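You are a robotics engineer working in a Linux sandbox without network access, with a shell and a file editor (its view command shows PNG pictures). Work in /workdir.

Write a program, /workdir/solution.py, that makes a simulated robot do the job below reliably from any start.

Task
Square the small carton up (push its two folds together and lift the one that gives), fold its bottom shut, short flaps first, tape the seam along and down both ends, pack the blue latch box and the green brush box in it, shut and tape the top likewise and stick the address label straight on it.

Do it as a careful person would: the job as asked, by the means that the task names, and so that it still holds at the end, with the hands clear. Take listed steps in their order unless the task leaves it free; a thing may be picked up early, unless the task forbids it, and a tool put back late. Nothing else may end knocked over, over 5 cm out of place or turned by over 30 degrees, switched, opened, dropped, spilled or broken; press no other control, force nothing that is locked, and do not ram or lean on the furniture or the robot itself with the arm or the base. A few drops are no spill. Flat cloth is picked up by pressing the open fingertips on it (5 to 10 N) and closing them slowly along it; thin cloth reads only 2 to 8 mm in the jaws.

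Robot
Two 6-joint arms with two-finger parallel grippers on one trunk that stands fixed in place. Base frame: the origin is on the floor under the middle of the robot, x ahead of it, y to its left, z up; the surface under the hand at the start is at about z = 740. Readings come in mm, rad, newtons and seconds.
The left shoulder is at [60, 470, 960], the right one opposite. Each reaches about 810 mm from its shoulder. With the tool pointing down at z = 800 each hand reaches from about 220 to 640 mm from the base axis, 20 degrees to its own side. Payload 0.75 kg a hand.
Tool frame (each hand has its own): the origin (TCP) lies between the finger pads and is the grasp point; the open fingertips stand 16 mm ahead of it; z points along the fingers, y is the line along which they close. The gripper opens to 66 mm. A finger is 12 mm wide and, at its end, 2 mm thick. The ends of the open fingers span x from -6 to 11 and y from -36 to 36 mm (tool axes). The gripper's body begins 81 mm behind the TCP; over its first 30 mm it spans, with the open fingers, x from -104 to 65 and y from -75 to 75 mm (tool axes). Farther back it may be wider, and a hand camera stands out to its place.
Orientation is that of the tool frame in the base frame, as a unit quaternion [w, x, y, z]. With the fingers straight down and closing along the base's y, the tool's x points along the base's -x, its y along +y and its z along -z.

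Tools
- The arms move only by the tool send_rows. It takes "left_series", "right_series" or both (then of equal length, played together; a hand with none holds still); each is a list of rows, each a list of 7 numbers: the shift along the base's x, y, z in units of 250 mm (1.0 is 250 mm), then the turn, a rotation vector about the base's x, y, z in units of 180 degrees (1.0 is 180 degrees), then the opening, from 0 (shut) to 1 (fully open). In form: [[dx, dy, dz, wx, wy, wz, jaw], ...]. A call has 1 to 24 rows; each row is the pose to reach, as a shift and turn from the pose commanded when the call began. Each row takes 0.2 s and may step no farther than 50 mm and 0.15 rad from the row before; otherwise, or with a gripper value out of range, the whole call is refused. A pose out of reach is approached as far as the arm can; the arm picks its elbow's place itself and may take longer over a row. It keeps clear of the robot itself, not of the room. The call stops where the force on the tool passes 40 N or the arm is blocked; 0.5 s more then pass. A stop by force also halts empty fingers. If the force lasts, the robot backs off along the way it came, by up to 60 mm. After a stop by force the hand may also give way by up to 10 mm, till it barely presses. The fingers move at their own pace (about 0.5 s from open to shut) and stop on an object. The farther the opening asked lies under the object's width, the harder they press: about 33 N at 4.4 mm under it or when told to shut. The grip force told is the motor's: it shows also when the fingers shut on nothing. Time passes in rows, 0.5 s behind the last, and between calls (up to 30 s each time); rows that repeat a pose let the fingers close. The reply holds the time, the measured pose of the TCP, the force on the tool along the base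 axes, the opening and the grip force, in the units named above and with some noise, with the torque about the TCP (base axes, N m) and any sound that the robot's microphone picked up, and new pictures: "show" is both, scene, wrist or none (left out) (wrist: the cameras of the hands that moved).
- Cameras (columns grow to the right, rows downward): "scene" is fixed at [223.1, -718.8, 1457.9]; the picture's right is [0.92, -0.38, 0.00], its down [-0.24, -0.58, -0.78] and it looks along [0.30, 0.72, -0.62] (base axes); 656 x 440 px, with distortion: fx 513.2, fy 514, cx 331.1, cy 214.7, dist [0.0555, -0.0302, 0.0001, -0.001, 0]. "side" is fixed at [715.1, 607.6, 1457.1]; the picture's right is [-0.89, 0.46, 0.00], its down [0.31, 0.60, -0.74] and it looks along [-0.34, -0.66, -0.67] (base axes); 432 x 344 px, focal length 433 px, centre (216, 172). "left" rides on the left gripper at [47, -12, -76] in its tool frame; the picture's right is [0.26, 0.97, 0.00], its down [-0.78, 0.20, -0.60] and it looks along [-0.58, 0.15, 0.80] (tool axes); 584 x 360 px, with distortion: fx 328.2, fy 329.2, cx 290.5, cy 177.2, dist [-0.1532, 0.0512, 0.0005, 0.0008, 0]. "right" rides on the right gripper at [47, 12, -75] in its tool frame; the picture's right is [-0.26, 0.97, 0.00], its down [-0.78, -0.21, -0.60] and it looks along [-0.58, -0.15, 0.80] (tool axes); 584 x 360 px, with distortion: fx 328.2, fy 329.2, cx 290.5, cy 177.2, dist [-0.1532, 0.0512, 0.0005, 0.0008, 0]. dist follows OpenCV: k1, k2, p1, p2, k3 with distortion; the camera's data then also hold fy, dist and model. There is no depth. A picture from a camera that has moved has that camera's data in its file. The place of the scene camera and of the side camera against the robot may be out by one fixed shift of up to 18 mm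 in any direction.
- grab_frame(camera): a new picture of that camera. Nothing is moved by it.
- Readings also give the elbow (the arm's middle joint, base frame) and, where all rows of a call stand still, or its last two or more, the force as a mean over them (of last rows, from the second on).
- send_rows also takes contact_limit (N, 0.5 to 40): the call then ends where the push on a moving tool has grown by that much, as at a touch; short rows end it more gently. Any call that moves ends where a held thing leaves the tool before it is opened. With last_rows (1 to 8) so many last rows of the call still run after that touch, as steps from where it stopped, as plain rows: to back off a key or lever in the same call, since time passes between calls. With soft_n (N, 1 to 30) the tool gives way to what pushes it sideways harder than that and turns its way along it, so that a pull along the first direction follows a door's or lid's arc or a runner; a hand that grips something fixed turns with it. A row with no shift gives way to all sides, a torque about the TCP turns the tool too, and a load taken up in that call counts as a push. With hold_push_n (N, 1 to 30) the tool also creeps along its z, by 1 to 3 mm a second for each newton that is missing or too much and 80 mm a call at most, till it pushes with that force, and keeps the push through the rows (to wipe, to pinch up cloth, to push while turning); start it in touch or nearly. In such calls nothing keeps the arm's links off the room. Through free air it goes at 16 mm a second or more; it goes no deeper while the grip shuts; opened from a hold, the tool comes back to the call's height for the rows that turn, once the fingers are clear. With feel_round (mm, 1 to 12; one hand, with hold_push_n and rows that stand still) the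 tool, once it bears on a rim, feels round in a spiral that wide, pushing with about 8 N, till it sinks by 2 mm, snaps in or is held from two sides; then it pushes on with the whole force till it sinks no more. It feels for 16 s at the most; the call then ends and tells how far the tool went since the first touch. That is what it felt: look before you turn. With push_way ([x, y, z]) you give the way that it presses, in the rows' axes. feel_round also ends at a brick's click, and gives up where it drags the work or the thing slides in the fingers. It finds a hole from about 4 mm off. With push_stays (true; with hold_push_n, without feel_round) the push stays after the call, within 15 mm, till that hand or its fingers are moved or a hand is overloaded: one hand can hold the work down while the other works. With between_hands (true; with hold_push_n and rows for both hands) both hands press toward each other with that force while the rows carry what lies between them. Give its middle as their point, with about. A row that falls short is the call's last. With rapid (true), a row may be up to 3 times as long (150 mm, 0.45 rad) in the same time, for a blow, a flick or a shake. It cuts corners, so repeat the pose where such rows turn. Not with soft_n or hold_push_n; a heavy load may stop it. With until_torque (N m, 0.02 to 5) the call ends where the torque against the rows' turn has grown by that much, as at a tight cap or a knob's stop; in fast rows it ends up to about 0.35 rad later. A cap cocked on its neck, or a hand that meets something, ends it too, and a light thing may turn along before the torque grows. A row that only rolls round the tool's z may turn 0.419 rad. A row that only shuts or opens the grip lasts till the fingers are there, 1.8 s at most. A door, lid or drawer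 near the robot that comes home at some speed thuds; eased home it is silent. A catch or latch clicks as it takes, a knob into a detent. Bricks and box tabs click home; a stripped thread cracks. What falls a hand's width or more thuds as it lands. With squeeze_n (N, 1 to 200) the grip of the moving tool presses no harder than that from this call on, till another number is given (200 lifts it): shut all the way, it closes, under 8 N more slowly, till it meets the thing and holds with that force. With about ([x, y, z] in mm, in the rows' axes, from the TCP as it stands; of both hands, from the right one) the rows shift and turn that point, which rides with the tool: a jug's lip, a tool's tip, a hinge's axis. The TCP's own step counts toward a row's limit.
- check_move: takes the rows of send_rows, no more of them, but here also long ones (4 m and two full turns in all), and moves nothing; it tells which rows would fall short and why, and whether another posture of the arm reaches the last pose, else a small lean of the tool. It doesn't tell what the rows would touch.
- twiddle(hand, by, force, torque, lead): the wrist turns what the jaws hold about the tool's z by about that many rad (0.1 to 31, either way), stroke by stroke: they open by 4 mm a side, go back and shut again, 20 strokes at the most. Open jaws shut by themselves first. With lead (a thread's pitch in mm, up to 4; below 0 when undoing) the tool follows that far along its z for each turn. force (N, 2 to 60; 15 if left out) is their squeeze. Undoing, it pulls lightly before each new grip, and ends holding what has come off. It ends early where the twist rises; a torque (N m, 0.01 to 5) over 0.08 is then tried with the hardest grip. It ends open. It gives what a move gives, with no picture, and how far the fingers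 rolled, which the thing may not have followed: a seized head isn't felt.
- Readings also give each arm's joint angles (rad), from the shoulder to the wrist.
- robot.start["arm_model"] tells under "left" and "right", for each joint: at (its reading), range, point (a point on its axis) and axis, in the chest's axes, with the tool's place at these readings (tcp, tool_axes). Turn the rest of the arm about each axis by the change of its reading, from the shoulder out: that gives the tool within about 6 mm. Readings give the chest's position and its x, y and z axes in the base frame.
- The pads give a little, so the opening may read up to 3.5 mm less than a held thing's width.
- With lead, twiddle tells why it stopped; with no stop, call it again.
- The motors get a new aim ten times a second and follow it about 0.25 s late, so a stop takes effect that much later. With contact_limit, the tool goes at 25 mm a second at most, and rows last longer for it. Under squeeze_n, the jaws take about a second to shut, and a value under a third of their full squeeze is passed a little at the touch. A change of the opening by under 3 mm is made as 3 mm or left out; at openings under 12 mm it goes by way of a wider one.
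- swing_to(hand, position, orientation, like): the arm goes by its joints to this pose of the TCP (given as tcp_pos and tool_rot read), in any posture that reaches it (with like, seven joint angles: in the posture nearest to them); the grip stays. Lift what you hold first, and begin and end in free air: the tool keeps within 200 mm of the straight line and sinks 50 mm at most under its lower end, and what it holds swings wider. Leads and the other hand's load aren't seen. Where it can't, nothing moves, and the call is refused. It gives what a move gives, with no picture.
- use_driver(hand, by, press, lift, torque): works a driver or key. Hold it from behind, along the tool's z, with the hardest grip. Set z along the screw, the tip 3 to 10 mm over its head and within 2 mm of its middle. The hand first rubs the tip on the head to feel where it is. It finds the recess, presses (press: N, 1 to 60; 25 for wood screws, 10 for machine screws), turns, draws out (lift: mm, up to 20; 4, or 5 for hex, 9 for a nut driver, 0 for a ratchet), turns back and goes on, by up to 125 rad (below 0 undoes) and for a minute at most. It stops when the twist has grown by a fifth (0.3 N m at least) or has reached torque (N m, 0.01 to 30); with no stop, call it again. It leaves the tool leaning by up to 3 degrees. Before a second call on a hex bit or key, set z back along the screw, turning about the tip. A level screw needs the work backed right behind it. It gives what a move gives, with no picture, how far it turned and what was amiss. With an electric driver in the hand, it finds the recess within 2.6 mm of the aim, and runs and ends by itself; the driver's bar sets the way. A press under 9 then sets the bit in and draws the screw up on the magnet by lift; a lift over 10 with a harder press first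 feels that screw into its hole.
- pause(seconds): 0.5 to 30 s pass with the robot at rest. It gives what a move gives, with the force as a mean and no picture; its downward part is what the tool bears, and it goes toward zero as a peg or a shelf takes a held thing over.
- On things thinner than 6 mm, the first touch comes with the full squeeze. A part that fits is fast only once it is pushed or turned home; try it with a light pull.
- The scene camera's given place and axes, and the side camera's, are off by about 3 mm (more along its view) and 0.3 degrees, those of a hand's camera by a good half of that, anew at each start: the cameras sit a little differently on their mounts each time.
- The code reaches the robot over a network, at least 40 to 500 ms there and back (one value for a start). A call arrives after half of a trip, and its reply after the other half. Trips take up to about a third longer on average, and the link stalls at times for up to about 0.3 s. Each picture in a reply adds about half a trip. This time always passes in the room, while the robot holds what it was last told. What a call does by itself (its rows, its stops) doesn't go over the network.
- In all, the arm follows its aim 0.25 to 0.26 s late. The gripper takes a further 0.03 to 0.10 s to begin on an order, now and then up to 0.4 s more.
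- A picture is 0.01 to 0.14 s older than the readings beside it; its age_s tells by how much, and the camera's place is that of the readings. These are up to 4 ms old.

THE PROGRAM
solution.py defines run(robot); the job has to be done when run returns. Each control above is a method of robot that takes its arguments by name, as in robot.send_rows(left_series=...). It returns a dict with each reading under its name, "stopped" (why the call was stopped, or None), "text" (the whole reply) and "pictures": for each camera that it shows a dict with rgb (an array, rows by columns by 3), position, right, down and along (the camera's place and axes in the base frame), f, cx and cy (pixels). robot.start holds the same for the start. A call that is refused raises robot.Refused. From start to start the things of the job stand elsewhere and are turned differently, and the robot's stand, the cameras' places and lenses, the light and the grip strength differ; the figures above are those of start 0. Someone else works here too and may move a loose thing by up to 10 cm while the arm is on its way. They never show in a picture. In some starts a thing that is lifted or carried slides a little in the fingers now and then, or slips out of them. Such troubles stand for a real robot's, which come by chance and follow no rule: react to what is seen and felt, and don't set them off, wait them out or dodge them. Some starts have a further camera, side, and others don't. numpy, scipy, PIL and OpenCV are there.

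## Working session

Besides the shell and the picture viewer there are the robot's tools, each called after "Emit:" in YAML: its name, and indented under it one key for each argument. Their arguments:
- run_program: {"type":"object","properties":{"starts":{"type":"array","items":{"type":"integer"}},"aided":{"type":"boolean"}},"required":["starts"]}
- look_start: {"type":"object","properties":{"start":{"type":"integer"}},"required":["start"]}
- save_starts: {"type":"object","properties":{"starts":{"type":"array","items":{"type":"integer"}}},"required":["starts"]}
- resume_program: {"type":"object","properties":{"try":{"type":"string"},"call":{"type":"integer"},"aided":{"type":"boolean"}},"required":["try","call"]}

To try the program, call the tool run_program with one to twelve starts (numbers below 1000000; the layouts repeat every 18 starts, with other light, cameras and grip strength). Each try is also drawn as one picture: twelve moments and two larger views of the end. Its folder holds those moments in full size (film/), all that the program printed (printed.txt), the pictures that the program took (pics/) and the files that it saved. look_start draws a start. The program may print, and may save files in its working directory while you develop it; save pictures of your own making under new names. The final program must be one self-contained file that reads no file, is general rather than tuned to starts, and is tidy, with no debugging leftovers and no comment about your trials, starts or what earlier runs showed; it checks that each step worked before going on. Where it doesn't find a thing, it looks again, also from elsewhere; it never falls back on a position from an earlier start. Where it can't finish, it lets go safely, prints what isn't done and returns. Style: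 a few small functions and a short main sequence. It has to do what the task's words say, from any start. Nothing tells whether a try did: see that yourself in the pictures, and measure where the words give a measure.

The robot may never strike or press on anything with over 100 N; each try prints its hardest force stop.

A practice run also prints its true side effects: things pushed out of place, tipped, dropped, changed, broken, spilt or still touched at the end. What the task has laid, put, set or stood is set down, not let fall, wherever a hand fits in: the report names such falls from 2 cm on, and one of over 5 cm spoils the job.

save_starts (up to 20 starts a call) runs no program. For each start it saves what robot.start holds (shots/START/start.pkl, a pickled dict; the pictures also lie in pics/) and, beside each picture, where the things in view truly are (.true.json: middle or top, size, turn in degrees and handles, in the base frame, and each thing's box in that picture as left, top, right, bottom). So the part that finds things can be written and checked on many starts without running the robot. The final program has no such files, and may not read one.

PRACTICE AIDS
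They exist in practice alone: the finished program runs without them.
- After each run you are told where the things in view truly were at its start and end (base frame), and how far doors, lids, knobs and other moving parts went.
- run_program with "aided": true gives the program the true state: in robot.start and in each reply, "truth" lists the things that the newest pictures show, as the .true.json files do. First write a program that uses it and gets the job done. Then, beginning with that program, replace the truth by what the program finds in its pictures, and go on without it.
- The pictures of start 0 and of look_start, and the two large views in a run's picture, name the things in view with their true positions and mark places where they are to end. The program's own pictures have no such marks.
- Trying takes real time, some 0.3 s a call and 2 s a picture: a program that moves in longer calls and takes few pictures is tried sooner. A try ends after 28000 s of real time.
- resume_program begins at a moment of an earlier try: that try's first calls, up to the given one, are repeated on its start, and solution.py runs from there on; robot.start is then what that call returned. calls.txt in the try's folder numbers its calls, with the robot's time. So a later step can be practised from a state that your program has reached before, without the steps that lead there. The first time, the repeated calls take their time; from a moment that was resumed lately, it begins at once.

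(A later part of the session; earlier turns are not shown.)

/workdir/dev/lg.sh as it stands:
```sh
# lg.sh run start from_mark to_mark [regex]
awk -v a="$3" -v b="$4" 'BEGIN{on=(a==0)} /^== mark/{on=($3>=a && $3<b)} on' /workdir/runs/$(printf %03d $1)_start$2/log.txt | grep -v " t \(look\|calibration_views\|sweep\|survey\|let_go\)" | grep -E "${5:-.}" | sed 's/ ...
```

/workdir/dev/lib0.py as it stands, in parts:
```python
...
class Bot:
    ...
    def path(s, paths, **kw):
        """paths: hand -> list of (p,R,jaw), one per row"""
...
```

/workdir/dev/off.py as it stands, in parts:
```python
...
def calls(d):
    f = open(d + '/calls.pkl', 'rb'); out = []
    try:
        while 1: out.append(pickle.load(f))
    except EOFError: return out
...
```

View /workdir/runs/048_start13/film.png

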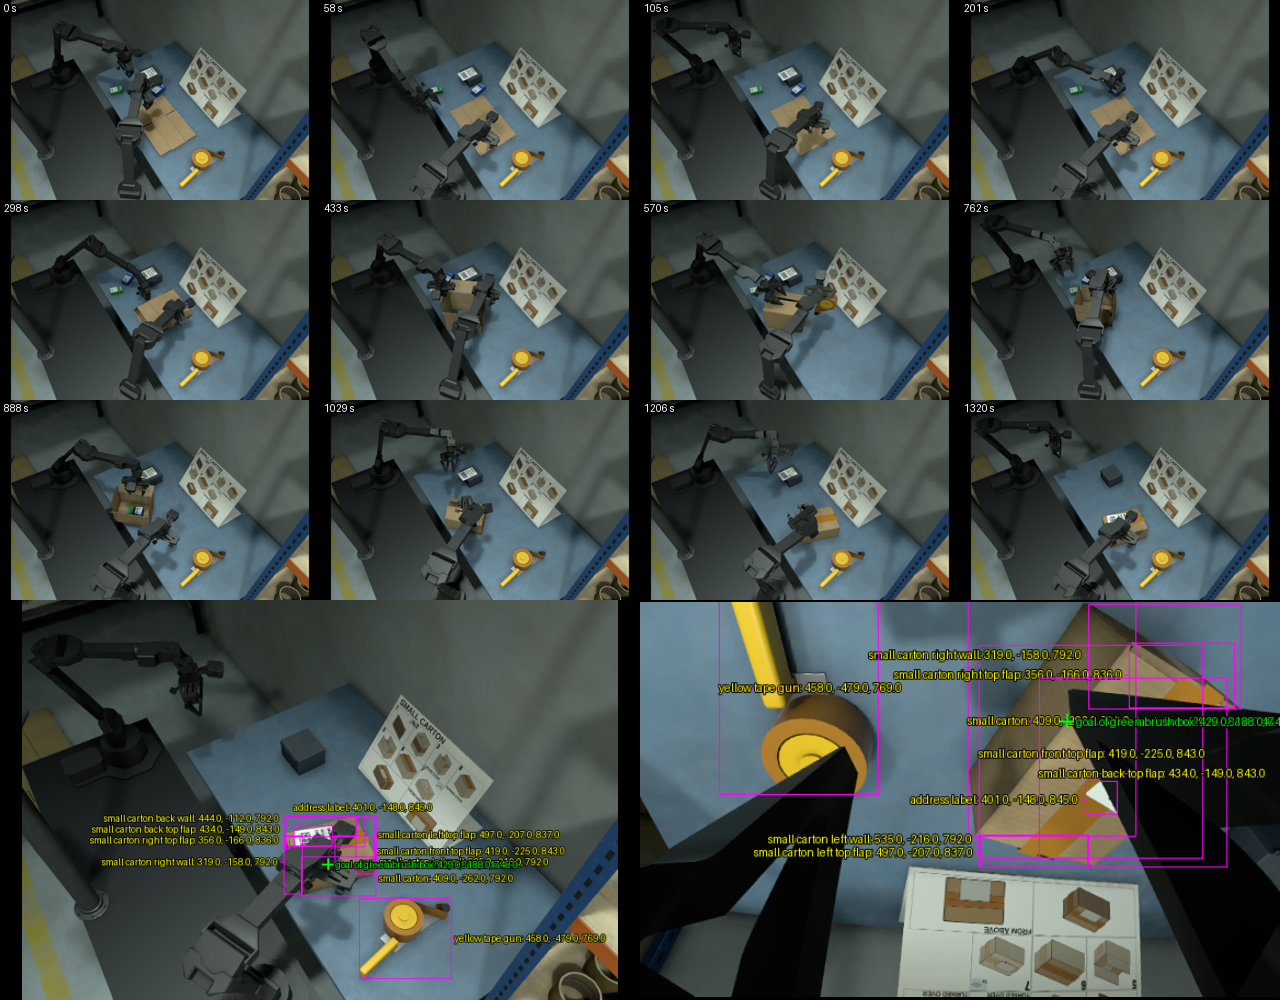

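```bash
cd /workdir && cat dev/tools.py; W=190 bash dev/lg.sh 48 13 12 13 | head -120
```

```text
import pickle, base64, time, traceback, zlib
np.set_printoptions(precision=1, suppress=True, linewidth=200)
LOG = open('log.txt', 'w'); DRY = False
def log(*a): print(*a, file=LOG, flush=True)
class Rec:
    def __init__(s, robot):
        s._r = robot; s.start = robot.start; s.Refused = robot.Refused; s.f = open('calls.pkl', 'wb'); s.n = 0; s.truth = {t['name']: t for t in robot.start.get('truth', [])}; s.last = robot.start; s.time = 0; s.body = None
        pickle.dump(('start', {}, s.strip(robot.start), None), s.f)
    def strip(s, r): return {k: (v if k != 'pictures' else {c: {a: b for a, b in p.items() if a != 'rgb'} for c, p in v.items()}) for k, v in r.items()}
    def __getattr__(s, n):
        def f(**k):
            r = getattr(s._r, n)(**k); s.n += 1; s.last = r; s.time = r.get('time_s', s.time); b = s.body
            who = [(fr.name, fr.lineno) for fr in traceback.extract_stack(limit=9) if 'solution' in fr.filename]
            pickle.dump((n, k, s.strip(r), dict(n=s.n, who=who, cal={h: (a.offset, a.askew) for h, a in b.arm.items()})), s.f); s.f.flush()
            s.truth.update({t['name']: t for t in r.get('truth', [])})
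            if r.get('stopped'): log('  #%d STOP' % s.n, r['stopped'][11:90])
            for l in r['text'].split('\n'):
                if 'heard' in l and l.replace('rip', '').strip(', ') != 'heard:': log('  #%d' % s.n, l[:60])
            return r
        return f
def cframe(T):
    A, P = [], []
    for n, d, h in (('left', vec(111.75, 0, 0), 46.7), ('right', vec(-111.75, 0, 0), 46.7), ('back', vec(0, 76.75, 0), 50.7), ('front', vec(0, -76.75, 0), 50.7)):
        w = T.get('small carton %s wall' % n if n != 'front' else 'small carton')
        if w: A.append(d); P.append(w['centre'])
        for e, s in (('bottom', -1), ('top', 1)):
            f = T.get('small carton %s %s flap' % (n, e))
            if f: A.append(d + s * h * Z); P.append(f['pivot'])
    A, P = np.array(A), np.array(P, float)
    R = Rotation.align_vectors(P - P.mean(0), A - A.mean(0))[0].as_matrix()
    return P.mean(0) - R @ A.mean(0), R
def state(r):
    T = {t['name']: t for t in r.get('truth', [])}
    if not T or DRY: return ''
    f = lambda n: ('%d' % round(T['small carton ' + n]['now'])) if 'small carton ' + n in T else '?'
    w = f('left wall') if f('left wall') != '?' else f('right wall')
    s = 'w%s' % w + ''.join(' %s[%s]' % (e[0], ' '.join(f('%s %s flap' % (k, e)) for k in ('left', 'right', 'front', 'back'))) for e in ('bottom', 'top'))
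    try:
        if w != '?' and abs(int(w) - 90) > 20: t = T['small carton']; return s + ' C(%d %d %d) h%d' % (*t['centre'], t['yaw'])
        c, R = cframe(T); return s + ' c(%.0f %.0f %.0f) h%.0f z%s' % (*c, math.degrees(math.atan2(R[1, 0], R[0, 0])) % 180, ('%+d' % round(R[2, 2]) if abs(R[2, 2]) > .9995 else R[2].round(2).tolist()))
    except Exception: return s
def iv(v): return '(' + ' '.join('%d' % round(x) for x in v) + ')'
def caller(depth=3):
    st = [fr for fr in traceback.extract_stack(limit=12)[:-2] if 'solution' in fr.filename and fr.name not in ('shift', 'f', 'g', 'home', 'travel', 'trim', 'move', 'release')]
    return '%s:%d' % (st[-1].name, st[-1].lineno)
def spy():
    def wrap(name):
        old = getattr(Body, name)
        def g(b, *a, **k):
            r = old(b, *a, **k); hands = [a[0]] if name == 'grip' else list(a[0]) if name in ('move', 'travel') else []
            log('#%d %ds %s %s' % (b.robot.n, b.robot.time, name[0], caller()), *['%s%s e%s F%s g%.0f' % (h[0].upper(), iv(b.arm[h].where()), iv(b.arm[h].miss), iv(b.arm[h].force), b.arm[h].gap) for h in hands], state(b.robot.last))
            return r
        setattr(Body, name, g)
    for n in ('move', 'travel', 'grip'): wrap(n)
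    G = globals(); old_match = G['match']
    def g(views, guess):
        thing, seen = old_match(views, guess); T = B0.robot.truth; k = thing.kind
        t = T.get({'blue box': 'blue latch box', 'green box': 'green brush box', 'label': 'address label', 'tape gun': 'yellow tape gun', 'leaflet': 'carton leaflet'}.get(k.name))
        log('   SEE', k.name, 'guess', iv(guess.place), '->', thing.place, thing.angles if len(thing.angles) else '', seen, '%.2f %d' % agreement(views, k.colours, solids_of(thing)), t and ('true', t['centre'], t['yaw'], t.get('tilt')) or state(B0.robot.last))
        return thing, seen
    if not DRY: G['match'] = g
def pack_thing(t): return dict(centre=t.centre, heading=t.heading, half=t.half, kind=t.kind and [n for n in KINDS if globals()[n] is t.kind][0], angles=t.angles)
def unpack_thing(d): return Thing(**dict(d, kind=d['kind'] and globals()[d['kind']]))
KINDS = 'BLUE GREEN LABEL GUN LEAFLET LYING INVERTED UPRIGHT'.split()
def mark(b, name, step):
    st = dict(n=b.robot.n, step=step, truth=b.robot.truth, arms={h: dict(a.__dict__) for h, a in b.arm.items()}, things={k: pack_thing(t) for k, t in b.things.items()}, found={k: pack_thing(t) for k, t in b.found.items()},
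              other={k: v for k, v in b.__dict__.items() if k in ('front', 'edge')}, places={k: pack_thing(v) for k, v in b.__dict__.items() if k in ('work', 'packing')})
    pickle.dump(st, open('mark_%s.pkl' % name, 'wb')); log('== mark', name, 'call', b.robot.n, JOB[step][0] if step < len(JOB) else 'end')
def begin(robot):
    global B0
    spy(); rec = Rec(robot)
    if not RESUME: b = B0 = rec.body = Body(rec); return b, 0
    p = robot.start['left_tcp_pos'] + robot.start['right_tcp_pos'] if isinstance(robot.start['left_tcp_pos'], list) else np.r_[robot.start['left_tcp_pos'], robot.start['right_tcp_pos']]
    sts = pickle.loads(zlib.decompress(base64.b64decode(RESUME)))
    st = min(sts, key=lambda s: np.abs(np.r_[s['arms']['left']['reading'][0], s['arms']['right']['reading'][0]] - p).sum())
    b = B0 = rec.body = Body.__new__(Body); b.robot, b.heard, b.arm = rec, '', {}
    for h in HANDS: b.arm[h] = Arm.__new__(Arm); b.arm[h].__dict__.update(st['arms'][h]); setattr(b, h, b.arm[h])
    b.things, b.found = ({k: unpack_thing(d) for k, d in st[n].items()} for n in ('things', 'found'))
    b.__dict__.update(st['other']); b.__dict__.update({k: unpack_thing(d) for k, d in st['places'].items()}); rec.n = st['n']; rec.truth = {**st['truth'], **rec.truth}
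    return b, st['step']
def run(robot):
    b, first = begin(robot)
    try:
        for i in range(first, min(LAST + 1, len(JOB))):
            if i > first: b.wait(.5); mark(b, str(i), i)
            if DRY: robot.tag = str(i)
            for b.tries in range(TRIES):
                try: JOB[i][1](b); break
                except Failed as e:
                    log('FAILED', JOB[i][0], ':', e)
                    if not DRY: b.robot.grab_frame(camera='scene')
                    if b.tries == TRIES - 1: return
                    let_go(b)
            if i == 0: log('cal', *[np.degrees(a.offset) for a in b.arm.values()], b.front, b.edge)
            if i == 1: log('plan', b.work.place, b.packing.place)
            if not DRY: b.robot.grab_frame(camera='scene')
        b.wait(.5); mark(b, str(i + 1), i + 1); log('DONE')
    except Exception:
        log(traceback.format_exc())
        if DRY: raise
== mark 12 call 399 tape the top
#400 1033s t tape:1424 L(309 371 1002) e(-1 1 2) F(0 0 1) g66 w88 b[90 ? 90 90] c(375 -60 793) h135 z+1
#401 1039s t approach:731 R(420 -506 844) e(5 2 -1) F(2 0 -1) g66 w88 b[90 ? 90 ?] c(375 -60 792) h135 z+1
   SEE tape gun guess (596 -509 9) -> [ 600.1 -511.8    9.3]  True 0.97 189 (true [463.0 -478.0 769.0] 10.0 0)
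#407 1048s m take_gun:1340 R(419 -510 794) e(1 0 -1) F(-3 1 -1) g66 w88 b[90 ? 90 ?] c(375 -60 792) h135 z+1
#408 1050s m take_gun:1342 R(424 -511 755) e(6 -1 0) F(1 0 0) g66 w88 b[90 ? 90 ?] c(375 -60 792) h135 z+1
#409 1052s g take_gun:1343 R(424 -511 755) e(6 -1 0) F(0 0 0) g22 w88 b[90 ? 90 ?] c(375 -60 792) h135 z+1
#410 1055s m take_gun:1346 R(423 -512 817) e(5 -2 2) F(-1 0 -5) g22 w88 b[90 ? 90 ?] c(375 -60 792) h135 z+1
#413 1069s m take_gun:1347 R(520 -204 1007) e(3 -1 9) F(2 1 -6) g22 w88 b[90 ? 90 90] c(375 -60 793) h135 z+1
#415 1080s t tape:1427 L(363 -56 929) e(-1 2 -2) F(-1 4 -2) g66 w88 b[90 ? 90 90] c(375 -60 793) h135 z+1
#417 1084s m hold_down:1372 L(365 -61 869) e(1 -2 7) F(-2 3 1) g66 w88 b[90 ? 90 90] c(375 -60 793) h135 z+1
#418 1086s m hold_down:1373 L(364 -57 846) e(0 1 -1) F(1 1 15) g34 w88 b[90 ? 90 90] c(374 -59 792) h135 z+1
#419 1089s m roll:1365 R(546 -235 956) e(2 -2 6) F(-5 -1 -5) g22 w88 b[90 ? 90 90] c(374 -59 792) h135 z+1
#423 1096s m roll:1365 R(526 -216 947) e(1 -3 -2) F(4 -4 -5) g22 w88 b[90 ? 90 90] c(374 -59 792) h135 z+1
  #425 heard: snap rip rip
#425 1102s m roll:1365 R(524 -214 992) e(-1 -2 -5) F(5 -4 -5) g23 w88 b[90 ? 90 90] c(374 -59 792) h135 z+1
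#426 1108s m roll:1365 R(479 -164 1033) e(-4 3 -3) F(2 1 -3) g22 w88 b[90 ? 90 90] c(374 -59 792) h135 z+1
#427 1109s m roll:1365 R(473 -160 1031) e(-3 0 -1) F(0 -1 3) g22 w88 b[90 ? 90 90] c(374 -59 792) h135 z+1
#428 1112s m roll:1365 R(452 -137 1029) e(-5 1 -1) F(-2 0 1) g22 w88 b[90 ? 90 90] c(374 -58 792) h135 z+1
#429 1114s m tape:1432 L(364 -59 872) e(0 0 0) F(-1 0 -1) g34 w88 b[90 ? 90 90] c(374 -58 792) h135 z+1
#430 1116s m tape:1433 L(361 5 901) e(1 -1 0) F(1 -1 0) g34 w88 b[90 ? 90 90] c(374 -58 792) h135 z+1
#432 1124s t tape:1434 L(431 4 896) e(1 1 0) F(0 0 -1) g0 w88 b[90 ? 90 90] c(374 -58 792) h135 z+1
#433 1127s m hold_down:1372 L(410 -18 860) e(1 0 -1) F(5 -5 0) g0 w88 b[90 ? 90 90] c(374 -58 792) h135 z+1
#434 1129s m hold_down:1373 L(408 -17 850) e(0 1 4) F(-7 10 20) g0 w88 b[90 ? 90 90] c(374 -58 792) h135 z+1
#435 1132s m roll:1365 R(387 -63 1038) e(1 -1 1) F(2 0 4) g22 w88 b[90 ? 90 90] c(374 -59 792) h135 z+1
#436 1137s m roll:1365 R(268 65 1015) e(0 -2 -1) F(1 -3 1) g22 w88 b[90 ? 90 90] c(374 -59 792) h135 z+1
#437 1142s m roll:1365 R(217 120 974) e(-1 -1 -1) F(2 -9 -2) g22 w88 b[90 ? 90 90] c(374 -59 792) h135 z+1
#438 1143s m roll:1365 R(212 126 972) e(-1 0 -2) F(-3 12 2) g22 w88 b[90 ? 90 90] c(374 -59 792) h135 z+1
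#439 1145s m roll:1365 R(206 131 972) e(-3 1 -3) F(-2 13 2) g22 w88 b[90 ? 90 90] c(374 -59 792) h135 z+1
#440 1147s m roll:1365 R(201 136 967) e(-4 1 -8) F(0 1 -4) g22 w88 b[90 ? 90 90] c(374 -59 792) h135 z+1
#441 1150s m roll:1365 R(198 137 939) e(-5 1 -5) F(0 -12 -5) g22 w88 b[90 ? 90 90] c(374 -59 792) h135 z+1
#442 1152s m roll:1365 R(201 134 933) e(-4 0 -11) F(-8 22 -5) g23 w88 b[90 ? 90 90] c(376 -60 792) h135 z+1
  #443 heard: rip snap rip
#443 1154s m roll:1365 R(202 136 917) e(-1 -1 -1) F(-5 14 -3) g23 w88 b[90 ? 90 90] c(376 -60 792) h135 z+1
  #444 heard: snap rip
#444 1157s m roll:1365 R(209 126 930) e(-3 -1 -12) F(-5 18 -5) g23 w88 b[90 ? 90 90] c(376 -60 792) h135 z+1
  #445 heard: snap rip
#445 1160s m roll:1365 R(231 104 956) e(-1 -2 -9) F(-2 -6 -7) g23 w88 b[90 ? 90 90] c(376 -60 792) h135 z+1
  #446 heard: snap
#446 1163s m roll:1365 R(205 132 965) e(-3 0 -1) F(1 -6 -5) g23 w88 b[90 ? 90 90] c(376 -60 792) h135 z+1
#447 1165s m tape:1437 L(410 -18 870) e(2 0 -1) F(-1 0 -2) g0 w88 b[90 ? 90 90] c(375 -59 792) h135 z+1
#448 1167s m tape:1438 L(485 93 931) e(1 0 0) F(7 -4 0) g66 w88 b[90 ? ? 90] c(375 -59 792) h135 z+1
  #449 STOP row 4 (right hand): the force on the tool passed its limit at 40 N (the reading
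#449 1169s m put_gun_back:1353 R(215 118 918) e(0 0 0) F(1 -12 -3) g22 w88 b[90 ? ? 90] c(375 -59 792) h135 z+1
#453 1187s m put_gun_back:1354 R(419 -508 800) e(1 2 6) F(0 0 -4) g22 w88 b[90 ? 90 ?] c(498 -211 792) h161 z+1
#458 1197s m put_gun_back:1357 R(415 -508 755) e(-2 2 0) F(0 -1 3) g22 w88 b[90 ? 90 ?] c(498 -211 792) h161 z+1
#459 1199s g put_gun_back:1358 R(415 -508 754) e(-3 2 0) F(2 0 1) g66 w88 b[90 ? 90 ?] c(498 -211 792) h161 z+1
#460 1201s m put_gun_back:1359 R(410 -501 856) e(-7 9 -8) F(-2 1 0) g66 w88 b[90 ? 90 ?] c(498 -211 792) h161 z+1
   SEE carton guess (371 -66 133) -> [372.6 -64.2 131.2] [90.1 90.  90.  90.4 90. ] False -0.66 21 w88 b[90 ? 90 90] c(498 -211 792) h161 z+1
   SEE carton guess (491 -216 161) -> [ 492.6 -220.7  157.9] [93.8 86.1 90.  89.7 92.9] True 0.89 1232 w88 b[90 ? 90 90] c(498 -211 792) h161 z+1
```

```bash
cd /workdir && W=190 bash dev/lg.sh 48 13 6 7 | sed 's/ w8.*c(/ c(/' | head -90; cat dev/off.py | head -60; cat runs/048_start13/printed.txt | head -30; ls runs/048_start13 runs/048_start13/film
```

```text
== mark 6 call 193 tape the bottom
#194 517s t tape:1424 L(309 370 1003) e(-1 0 3) F(2 0 2) g66 c(380 -55 866) h136
#195 523s t approach:731 R(425 -505 847) e(7 1 2) F(2 1 -1) g66 c(380 -55 866) h136
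   SEE tape gun guess (600 -505 10) -> [ 596.4 -509.     9.5]  True 0.97 147 (true [459.0 -476.0 769.0] 10.0 0)
#201 532s m take_gun:1340 R(417 -509 795) e(3 -1 0) F(-1 0 -4) g66 c(380 -55 866) h136
#204 537s m take_gun:1342 R(415 -508 754) e(1 0 -1) F(1 0 -2) g66 c(380 -55 866) h136
#205 540s g take_gun:1343 R(416 -509 754) e(2 -1 -1) F(2 -1 0) g22 c(380 -55 866) h136
#206 542s m take_gun:1346 R(415 -510 815) e(1 -1 1) F(1 -1 -6) g22 c(380 -55 866) h136
#209 556s m take_gun:1347 R(531 -195 1078) e(2 -3 7) F(3 1 -3) g22 c(380 -55 866) h135
#211 565s t tape:1427 L(369 -52 1005) e(-1 2 -1) F(-2 5 -3) g66 c(380 -55 866) h135
#213 570s m hold_down:1372 L(370 -56 943) e(1 -2 7) F(0 0 1) g66 c(380 -55 866) h135
#214 572s m hold_down:1373 L(370 -56 920) e(0 -2 -1) F(2 -4 16) g32 c(380 -55 866) h135
#215 574s m roll:1365 R(558 -226 1030) e(0 -5 6) F(-5 -1 -7) g22 c(380 -55 866) h135
#218 580s m roll:1365 R(538 -204 1021) e(1 -3 -3) F(3 -5 -5) g22 c(380 -55 866) h135
#220 585s m roll:1365 R(538 -203 1067) e(0 -2 -4) F(9 -3 -4) g23 c(380 -55 866) h135
#221 591s m roll:1365 R(491 -155 1108) e(-2 2 -2) F(1 0 -4) g22 c(380 -55 866) h135
#222 593s m roll:1365 R(484 -150 1108) e(-3 0 2) F(0 -1 6) g22 c(380 -55 866) h135
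#223 596s m roll:1365 R(462 -129 1107) e(-4 1 3) F(1 0 3) g22 c(380 -55 866) h135
#224 598s m tape:1432 L(370 -54 945) e(0 0 0) F(0 1 0) g33 c(380 -54 866) h135
#225 599s m tape:1433 L(363 9 976) e(0 -1 1) F(0 -1 0) g33 c(380 -54 866) h135
#227 608s t tape:1434 L(436 11 969) e(3 1 -1) F(2 -1 0) g0 c(380 -54 866) h135
#228 610s m hold_down:1372 L(414 -11 934) e(2 0 -2) F(0 -1 0) g0 c(380 -54 866) h135
#229 612s m hold_down:1373 L(411 -12 924) e(-1 -1 3) F(-6 4 17) g0 c(378 -56 866) h136
#230 616s m roll:1365 R(394 -58 1116) e(2 -2 5) F(2 0 5) g22 c(379 -56 866) h135
#231 621s m roll:1365 R(270 65 1091) e(1 -2 1) F(1 -3 2) g22 c(379 -56 866) h135
#232 625s m roll:1365 R(217 118 1053) e(1 -1 4) F(1 -6 -4) g22 c(379 -56 866) h135
#233 627s m roll:1365 R(211 124 1049) e(1 0 0) F(-2 14 6) g22 c(379 -56 866) h135
#234 629s m roll:1365 R(207 129 1049) e(1 1 0) F(-1 0 -1) g22 c(379 -56 866) h135
#235 630s m roll:1365 R(199 134 1039) e(-3 2 -9) F(-1 13 -2) g22 c(379 -56 866) h136
#236 633s m roll:1365 R(197 136 1018) e(-4 1 -4) F(-4 10 -2) g22 c(379 -56 866) h136
#237 635s m roll:1365 R(201 132 1021) e(-2 0 -2) F(-3 -8 -8) g23 c(381 -56 866) h136
#238 638s m roll:1365 R(200 134 990) e(1 -2 -6) F(-6 17 -4) g23 c(381 -56 866) h136
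#239 640s m roll:1365 R(210 125 1014) e(1 -1 -6) F(-2 -4 -8) g23 c(381 -56 866) h136
#240 643s m roll:1365 R(232 104 1037) e(2 -1 -7) F(-2 7 -4) g23 c(381 -56 866) h136
  #241 heard: snap
#241 645s m roll:1365 R(245 91 1048) e(1 0 -7) F(-1 3 -6) g23 c(381 -56 866) h136
#242 648s m roll:1365 R(218 117 1055) e(-1 0 0) F(0 2 -4) g23 c(381 -56 866) h136
#243 650s m tape:1437 L(414 -10 944) e(2 1 -1) F(4 -2 0) g0 c(381 -54 866) h136
#244 652s m tape:1438 L(483 103 1002) e(0 1 -4) F(-6 2 -3) g66 c(381 -54 866) h136
#245 658s m put_gun_back:1353 R(527 -192 1162) e(-1 0 1) F(1 0 -4) g22 c(381 -54 866) h136
#248 672s m put_gun_back:1354 R(415 -509 792) e(1 -1 -3) F(0 -1 -4) g22 c(381 -54 866) h136
#250 676s m put_gun_back:1357 R(415 -508 754) e(1 0 -1) F(2 -1 0) g22 c(381 -54 866) h136
#251 678s g put_gun_back:1358 R(415 -507 754) e(1 1 -1) F(-1 0 0) g66 c(381 -54 866) h136
#252 681s m put_gun_back:1359 R(416 -512 867) e(2 -4 2) F(1 0 0) g66 c(381 -54 866) h136
   SEE carton guess (377 -61 135) -> [375.9 -60.1 135.4] [90.  85.9 86.7 85.  88.7] True 0.93 1757 c(381 -54 866) h136
"""offline loading of views"""
import sys, glob, pickle, json, types, time
import numpy as np, cv2
S = types.ModuleType('S')
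for f in sorted(glob.glob('/workdir/src/[a-d]_*.py')): exec(compile(open(f).read(), f, 'exec'), S.__dict__)
np.set_printoptions(precision=1, suppress=True, linewidth=200)
def calls(d):
    f = open(d + '/calls.pkl', 'rb'); out = []
    try:
        while 1: out.append(pickle.load(f))
    except EOFError: return out
def load(run, start, lo=0, hi=10**9):
    d = '/workdir/runs/%03d_start%d' % (run, start) if isinstance(run, int) else run; C = calls(d)
    st = pickle.load(open('/workdir/shots/%d/start.pkl' % start, 'rb')) if 'left' not in C[0][2].get('pictures', {}) else C[0][2]
    arms = {h: S.Arm(h, st) for h in S.HANDS}; views = []; truth = {}
    marks = sorted(glob.glob(d + '/mark_*.pkl')) or sorted(glob.glob('/workdir/runs/*_start%d/mark_1.pkl' % start))
    if marks:
        for h in S.HANDS: arms[h].lens = pickle.load(open(marks[-1], 'rb'))['arms'][h]['lens']
    files = {h: [f for f in sorted(glob.glob(d + '/pics/*_%s.png' % h))] for h in S.HANDS}
    pos = {f: json.load(open(f[:-4] + '.json'))['position'] for h in files for f in files[h]}
    for i, (n, k, r, x) in enumerate(C):
        truth.update({t['name']: t for t in r.get('truth', [])})
        if 'left_tcp_pos' in r:
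            for a in arms.values(): a.read(r)
        if n == 'grab_frame' and k['camera'] in S.HANDS:
            h = k['camera']; p = dict(r['pictures'][h]); f = [f for f in files[h] if np.allclose(pos[f], p['position'], atol=.11)][0]; files[h].remove(f)
            num = x['n'] if x else i
            if not lo <= num <= hi: continue
            if x: arms[h].offset, arms[h].askew = x['cal'][h]
            p['rgb'] = cv2.imread(f)[:, :, ::-1]; v = S.View(arms[h], p); v.who, v.file, v.picture, v.n, v.truth = x and [w[0] for w in x['who']], f, p, num, dict(truth); views.append(v)
    return arms, views, truth
PAL = dict(table=(150, 110, 70), grey=(70, 70, 70), tan=(110, 160, 200), blue=(255, 0, 0), green=(0, 200, 0), yellow=(0, 255, 255), orange=(0, 120, 255), white=(255, 255, 255))
def classes(v):
    im = np.uint8(v.rgb[:, :, ::-1] * .96).copy()
    for n, c in PAL.items(): im[v.shows[n]] = c
    return im
def tile(ims, cols, scale, out='/workdir/tmp/a.png'):
    ims = list(ims); ims += [np.zeros_like(ims[0])] * (-len(ims) % cols)
    cv2.imwrite(out, cv2.resize(np.vstack([np.hstack(ims[i:i + cols]) for i in range(0, len(ims), cols)]), None, fx=scale, fy=scale, interpolation=cv2.INTER_AREA if scale < 1 else cv2.INTER_CUBIC))
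def overlay(v, *solids, gamma=.7):
    im = np.uint8(255 * (v.rgb[:, :, ::-1] / 264) ** gamma).copy()
    for s in solids: cv2.drawContours(im, cv2.findContours(v.draw(s), cv2.RETR_LIST, cv2.CHAIN_APPROX_NONE)[0], -1, (0, 0, 255), 1)
    return im
runs/048_start13:
calls.pkl
calls.txt
film
film.png
log.txt
mark_1.pkl
mark_10.pkl
mark_11.pkl
mark_12.pkl
mark_13.pkl
mark_14.pkl
mark_2.pkl
mark_3.pkl
mark_4.pkl
mark_5.pkl
mark_6.pkl
mark_7.pkl
mark_8.pkl
mark_9.pkl
pics
printed.txt
solution.py

runs/048_start13/film:
00_0s.png
01_58s.png
02_105s.png
03_201s.png
04_298s.png
05_433s.png
06_570s.png
07_762s.png
08_888s.png
09_1029s.png
10_1206s.png
11_1320s.png
```

```bash
cd /workdir && cat > tmp/t1.py <<'E'
import sys; sys.path.insert(0,'dev')
from off import *
C=calls('runs/048_start13')
for i,(n,k,r,x) in enumerate(C):
    if x and x['n'] in (424,425,443,444,449,450,451,452,453):
        print(x['n'],n,r['text'][:1500] if x['n'] in(425,449) else [l for l in r['text'].split('\n') if 'heard' in l]); 
        print([ (t['name'],t['centre']) for t in r.get('truth',[]) if 'flap' not in t['name'] and 'wall' not in t['name']])
E
python3 tmp/t1.py; ls runs/048_start13/pics | tail -20; sed -n '440,460p' runs/048_start13/calls.txt | cut -c1-200
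```

```text
424 pause []
428_right.json
428_right.png
441_left.json
441_left.png
442_right.json
442_right.png
443_scene.json
443_scene.png
451_right.json
451_right.png
510_left.json
510_left.png
511_right.json
511_right.png
512_scene.json
512_scene.png
518_left.json
518_left.png
557_scene.json
557_scene.png
440 1147.2 s send_rows
441 1150.3 s send_rows
442 1152.2 s send_rows
443 1154.8 s send_rows
444 1157.3 s send_rows
445 1160.1 s send_rows
446 1163.2 s send_rows
447 1165.1 s send_rows
448 1167.4 s send_rows
449 1169.0 s send_rows
450 1173.8 s send_rows
451 1178.6 s send_rows
452 1183.1 s send_rows
453 1187.6 s send_rows
454 1189.1 s send_rows
455 1191.0 s send_rows
456 1192.5 s send_rows
457 1194.0 s send_rows
458 1197.1 s send_rows
459 1199.0 s send_rows
460 1201.4 s send_rowsTraceback (most recent call last):
  File "/workdir/tmp/t1.py", line 7, in <module>
    print([ (t['name'],t['centre']) for t in r.get('truth',[]) if 'flap' not in t['name'] and 'wall' not in t['name']])
                       ~^^^^^^^^^^
KeyError: 'centre'
```

```bash
cd /workdir && cat > tmp/t1.py <<'E'
import sys; sys.path.insert(0,'dev')
from off import *
C=calls('runs/048_start13')
for i,(n,k,r,x) in enumerate(C):
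    if x and x['n'] in (220,241,424,425,443,444,449,450,453):
        print(x['n'],n,r['text'][:900] if x['n'] in(449,) else [l for l in r['text'].split('\n') if 'heard' in l]); 
        print([ t for t in r.get('truth',[]) if 'flap' not in t['name'] and 'wall' not in t['name'] and 'box' not in t['name'] and 'gun' not in t['name'] and t['name']!='small carton'])
E
python3 tmp/t1.py; python3 - <<'E'
import cv2, numpy as np
d='/workdir/runs/048_start13/pics/'
ims=[cv2.imread(d+f) for f in ('510_left.png','511_right.png')]
s=cv2.imread(d+'512_scene.png'); s2=cv2.imread(d+'557_scene.png')
g=lambda im:np.uint8(255*(im/255)**.7)
top=np.hstack([g(i) for i in ims]); 
c=lambda s:cv2.resize(g(s[170:330,270:470]),(584,467),interpolation=cv2.INTER_CUBIC)
cv2.imwrite('/workdir/tmp/a.png',np.vstack([top,np.hstack([c(s),c(s2)])]))
E
```

```text
220 send_rows ['heard: rip, rip']
[{'name': 'small carton inside', 'top': [382.0, -56.0, 911.0], 'size': [208.0, 138.0], 'yaw': 136.0}, {'name': 'address label', 'centre': [550.0, 220.0, 815.0], 'size': [76.0, 114.0, 0.0], 'yaw': -90.0, 'tilt': 0, 'foot_top_z': [814.0, 816.0]}]
241 send_rows ['heard: snap']
[{'name': 'small carton inside', 'top': [383.0, -58.0, 911.0], 'size': [208.0, 138.0], 'yaw': 137.0}, {'name': 'address label', 'centre': [550.0, 220.0, 815.0], 'size': [76.0, 114.0, 0.0], 'yaw': -90.0, 'tilt': 0, 'foot_top_z': [814.0, 816.0]}]
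424 pause []
[{'name': 'small carton inside', 'top': [376.0, -61.0, 748.0], 'size': [208.0, 138.0], 'yaw': 134.0}, {'name': 'address label', 'centre': [550.0, 220.0, 815.0], 'size': [76.0, 114.0, 0.0], 'yaw': -90.0, 'tilt': 0, 'foot_top_z': [814.0, 816.0]}]
425 send_rows ['heard: snap, rip, rip']
[{'name': 'small carton inside', 'top': [376.0, -61.0, 748.0], 'size': [208.0, 138.0], 'yaw': 134.0}, {'name': 'address label', 'centre': [550.0, 220.0, 815.0], 'size': [76.0, 114.0, 0.0], 'yaw': -90.0, 'tilt': 0, 'foot_top_z': [814.0, 816.0]}]
443 send_rows ['heard: rip, snap, rip']
[{'name': 'small carton inside', 'top': [378.0, -62.0, 748.0], 'size': [208.0, 138.0], 'yaw': 134.0}, {'name': 'address label', 'centre': [550.0, 220.0, 815.0], 'size': [76.0, 114.0, 0.0], 'yaw': -90.0, 'tilt': 0, 'foot_top_z': [814.0, 816.0]}]
444 send_rows ['heard: snap, rip']
[{'name': 'small carton inside', 'top': [378.0, -62.0, 748.0], 'size': [208.0, 138.0], 'yaw': 134.0}, {'name': 'address label', 'centre': [550.0, 220.0, 815.0], 'size': [76.0, 114.0, 0.0], 'yaw': -90.0, 'tilt': 0, 'foot_top_z': [814.0, 816.0]}]
449 send_rows time_s: 1169.0
left_tcp_pos: [492.3, 110.9, 953.2]
left_tool_rot: [0.227, 0.741, 0.552, -0.308]
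left_contact_force: [-2.8, 1.7, -1.7]
left_wrist_torque: [-0.09, -0.06, 0.07]
left_finger_gap: 65.7
left_gripper_force: 0.0
left_joint angles: [0.442, 0.66, 0.0, 1.133, 0.808, 1.312, -1.623]
left_elbow: [269.1, 371.1, 1160.0]
right_tcp_pos: [197.9, 117.8, 924.0]
right_tool_rot: [0.435, -0.457, 0.76, -0.158]
right_contact_force: [1.0, -11.9, -3.3]
right_wrist_torque: [0.29, 0.35, 0.11]
right_finger_gap: 21.8
right_gripper_force: 32.7
right_joint angles: [1.611, 0.859, 0.0, 0.956, -0.995, 1.309, 0.798]
right_elbow: [48.9, -203.9, 1110.8]
right joints allow a turn about the tool's z of: [2.269, -3.84]
chest position: [0.0, -0.1, 960.2]
chest axes: [[1.0, 0.0, 0.0], [0.0, 1.0, 0.0], [0.0, 0.0, 1.0]]
stops so far: 1, the hardest at 40 N
stopped in row 4 (right hand): the force on the tool passed it
[{'name': 'small carton inside', 'top': [377.0, -61.0, 748.0], 'size': [208.0, 138.0], 'yaw': 134.0}, {'name': 'address label', 'centre': [550.0, 220.0, 815.0], 'size': [76.0, 114.0, 0.0], 'yaw': -90.0, 'tilt': 0, 'foot_top_z': [814.0, 816.0]}, {'name': 'label feeder', 'centre': [576.0, 220.0, 777.0], 'size': [120.0, 118.0, 75.0], 'yaw': -90.0, 'tilt': 0, 'foot_top_z': [740.0, 815.0]}]
450 send_rows []
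[{'name': 'small carton inside', 'top': [501.0, -212.0, 748.0], 'size': [208.0, 138.0], 'yaw': 160.0}, {'name': 'address label', 'centre': [550.0, 220.0, 815.0], 'size': [76.0, 114.0, 0.0], 'yaw': -90.0, 'tilt': 0, 'foot_top_z': [814.0, 816.0]}, {'name': 'label feeder', 'centre': [576.0, 220.0, 777.0], 'size': [120.0, 118.0, 75.0], 'yaw': -90.0, 'tilt': 0, 'foot_top_z': [740.0, 815.0]}]
453 send_rows []
[{'name': 'small carton inside', 'top': [501.0, -212.0, 748.0], 'size': [208.0, 138.0], 'yaw': 160.0}, {'name': 'address label', 'centre': [550.0, 220.0, 815.0], 'size': [76.0, 114.0, 0.0], 'yaw': -90.0, 'tilt': 0, 'foot_top_z': [814.0, 816.0]}, {'name': 'label feeder', 'centre': [576.0, 220.0, 777.0], 'size': [120.0, 118.0, 75.0], 'yaw': -90.0, 'tilt': 0, 'foot_top_z': [740.0, 815.0]}]
```

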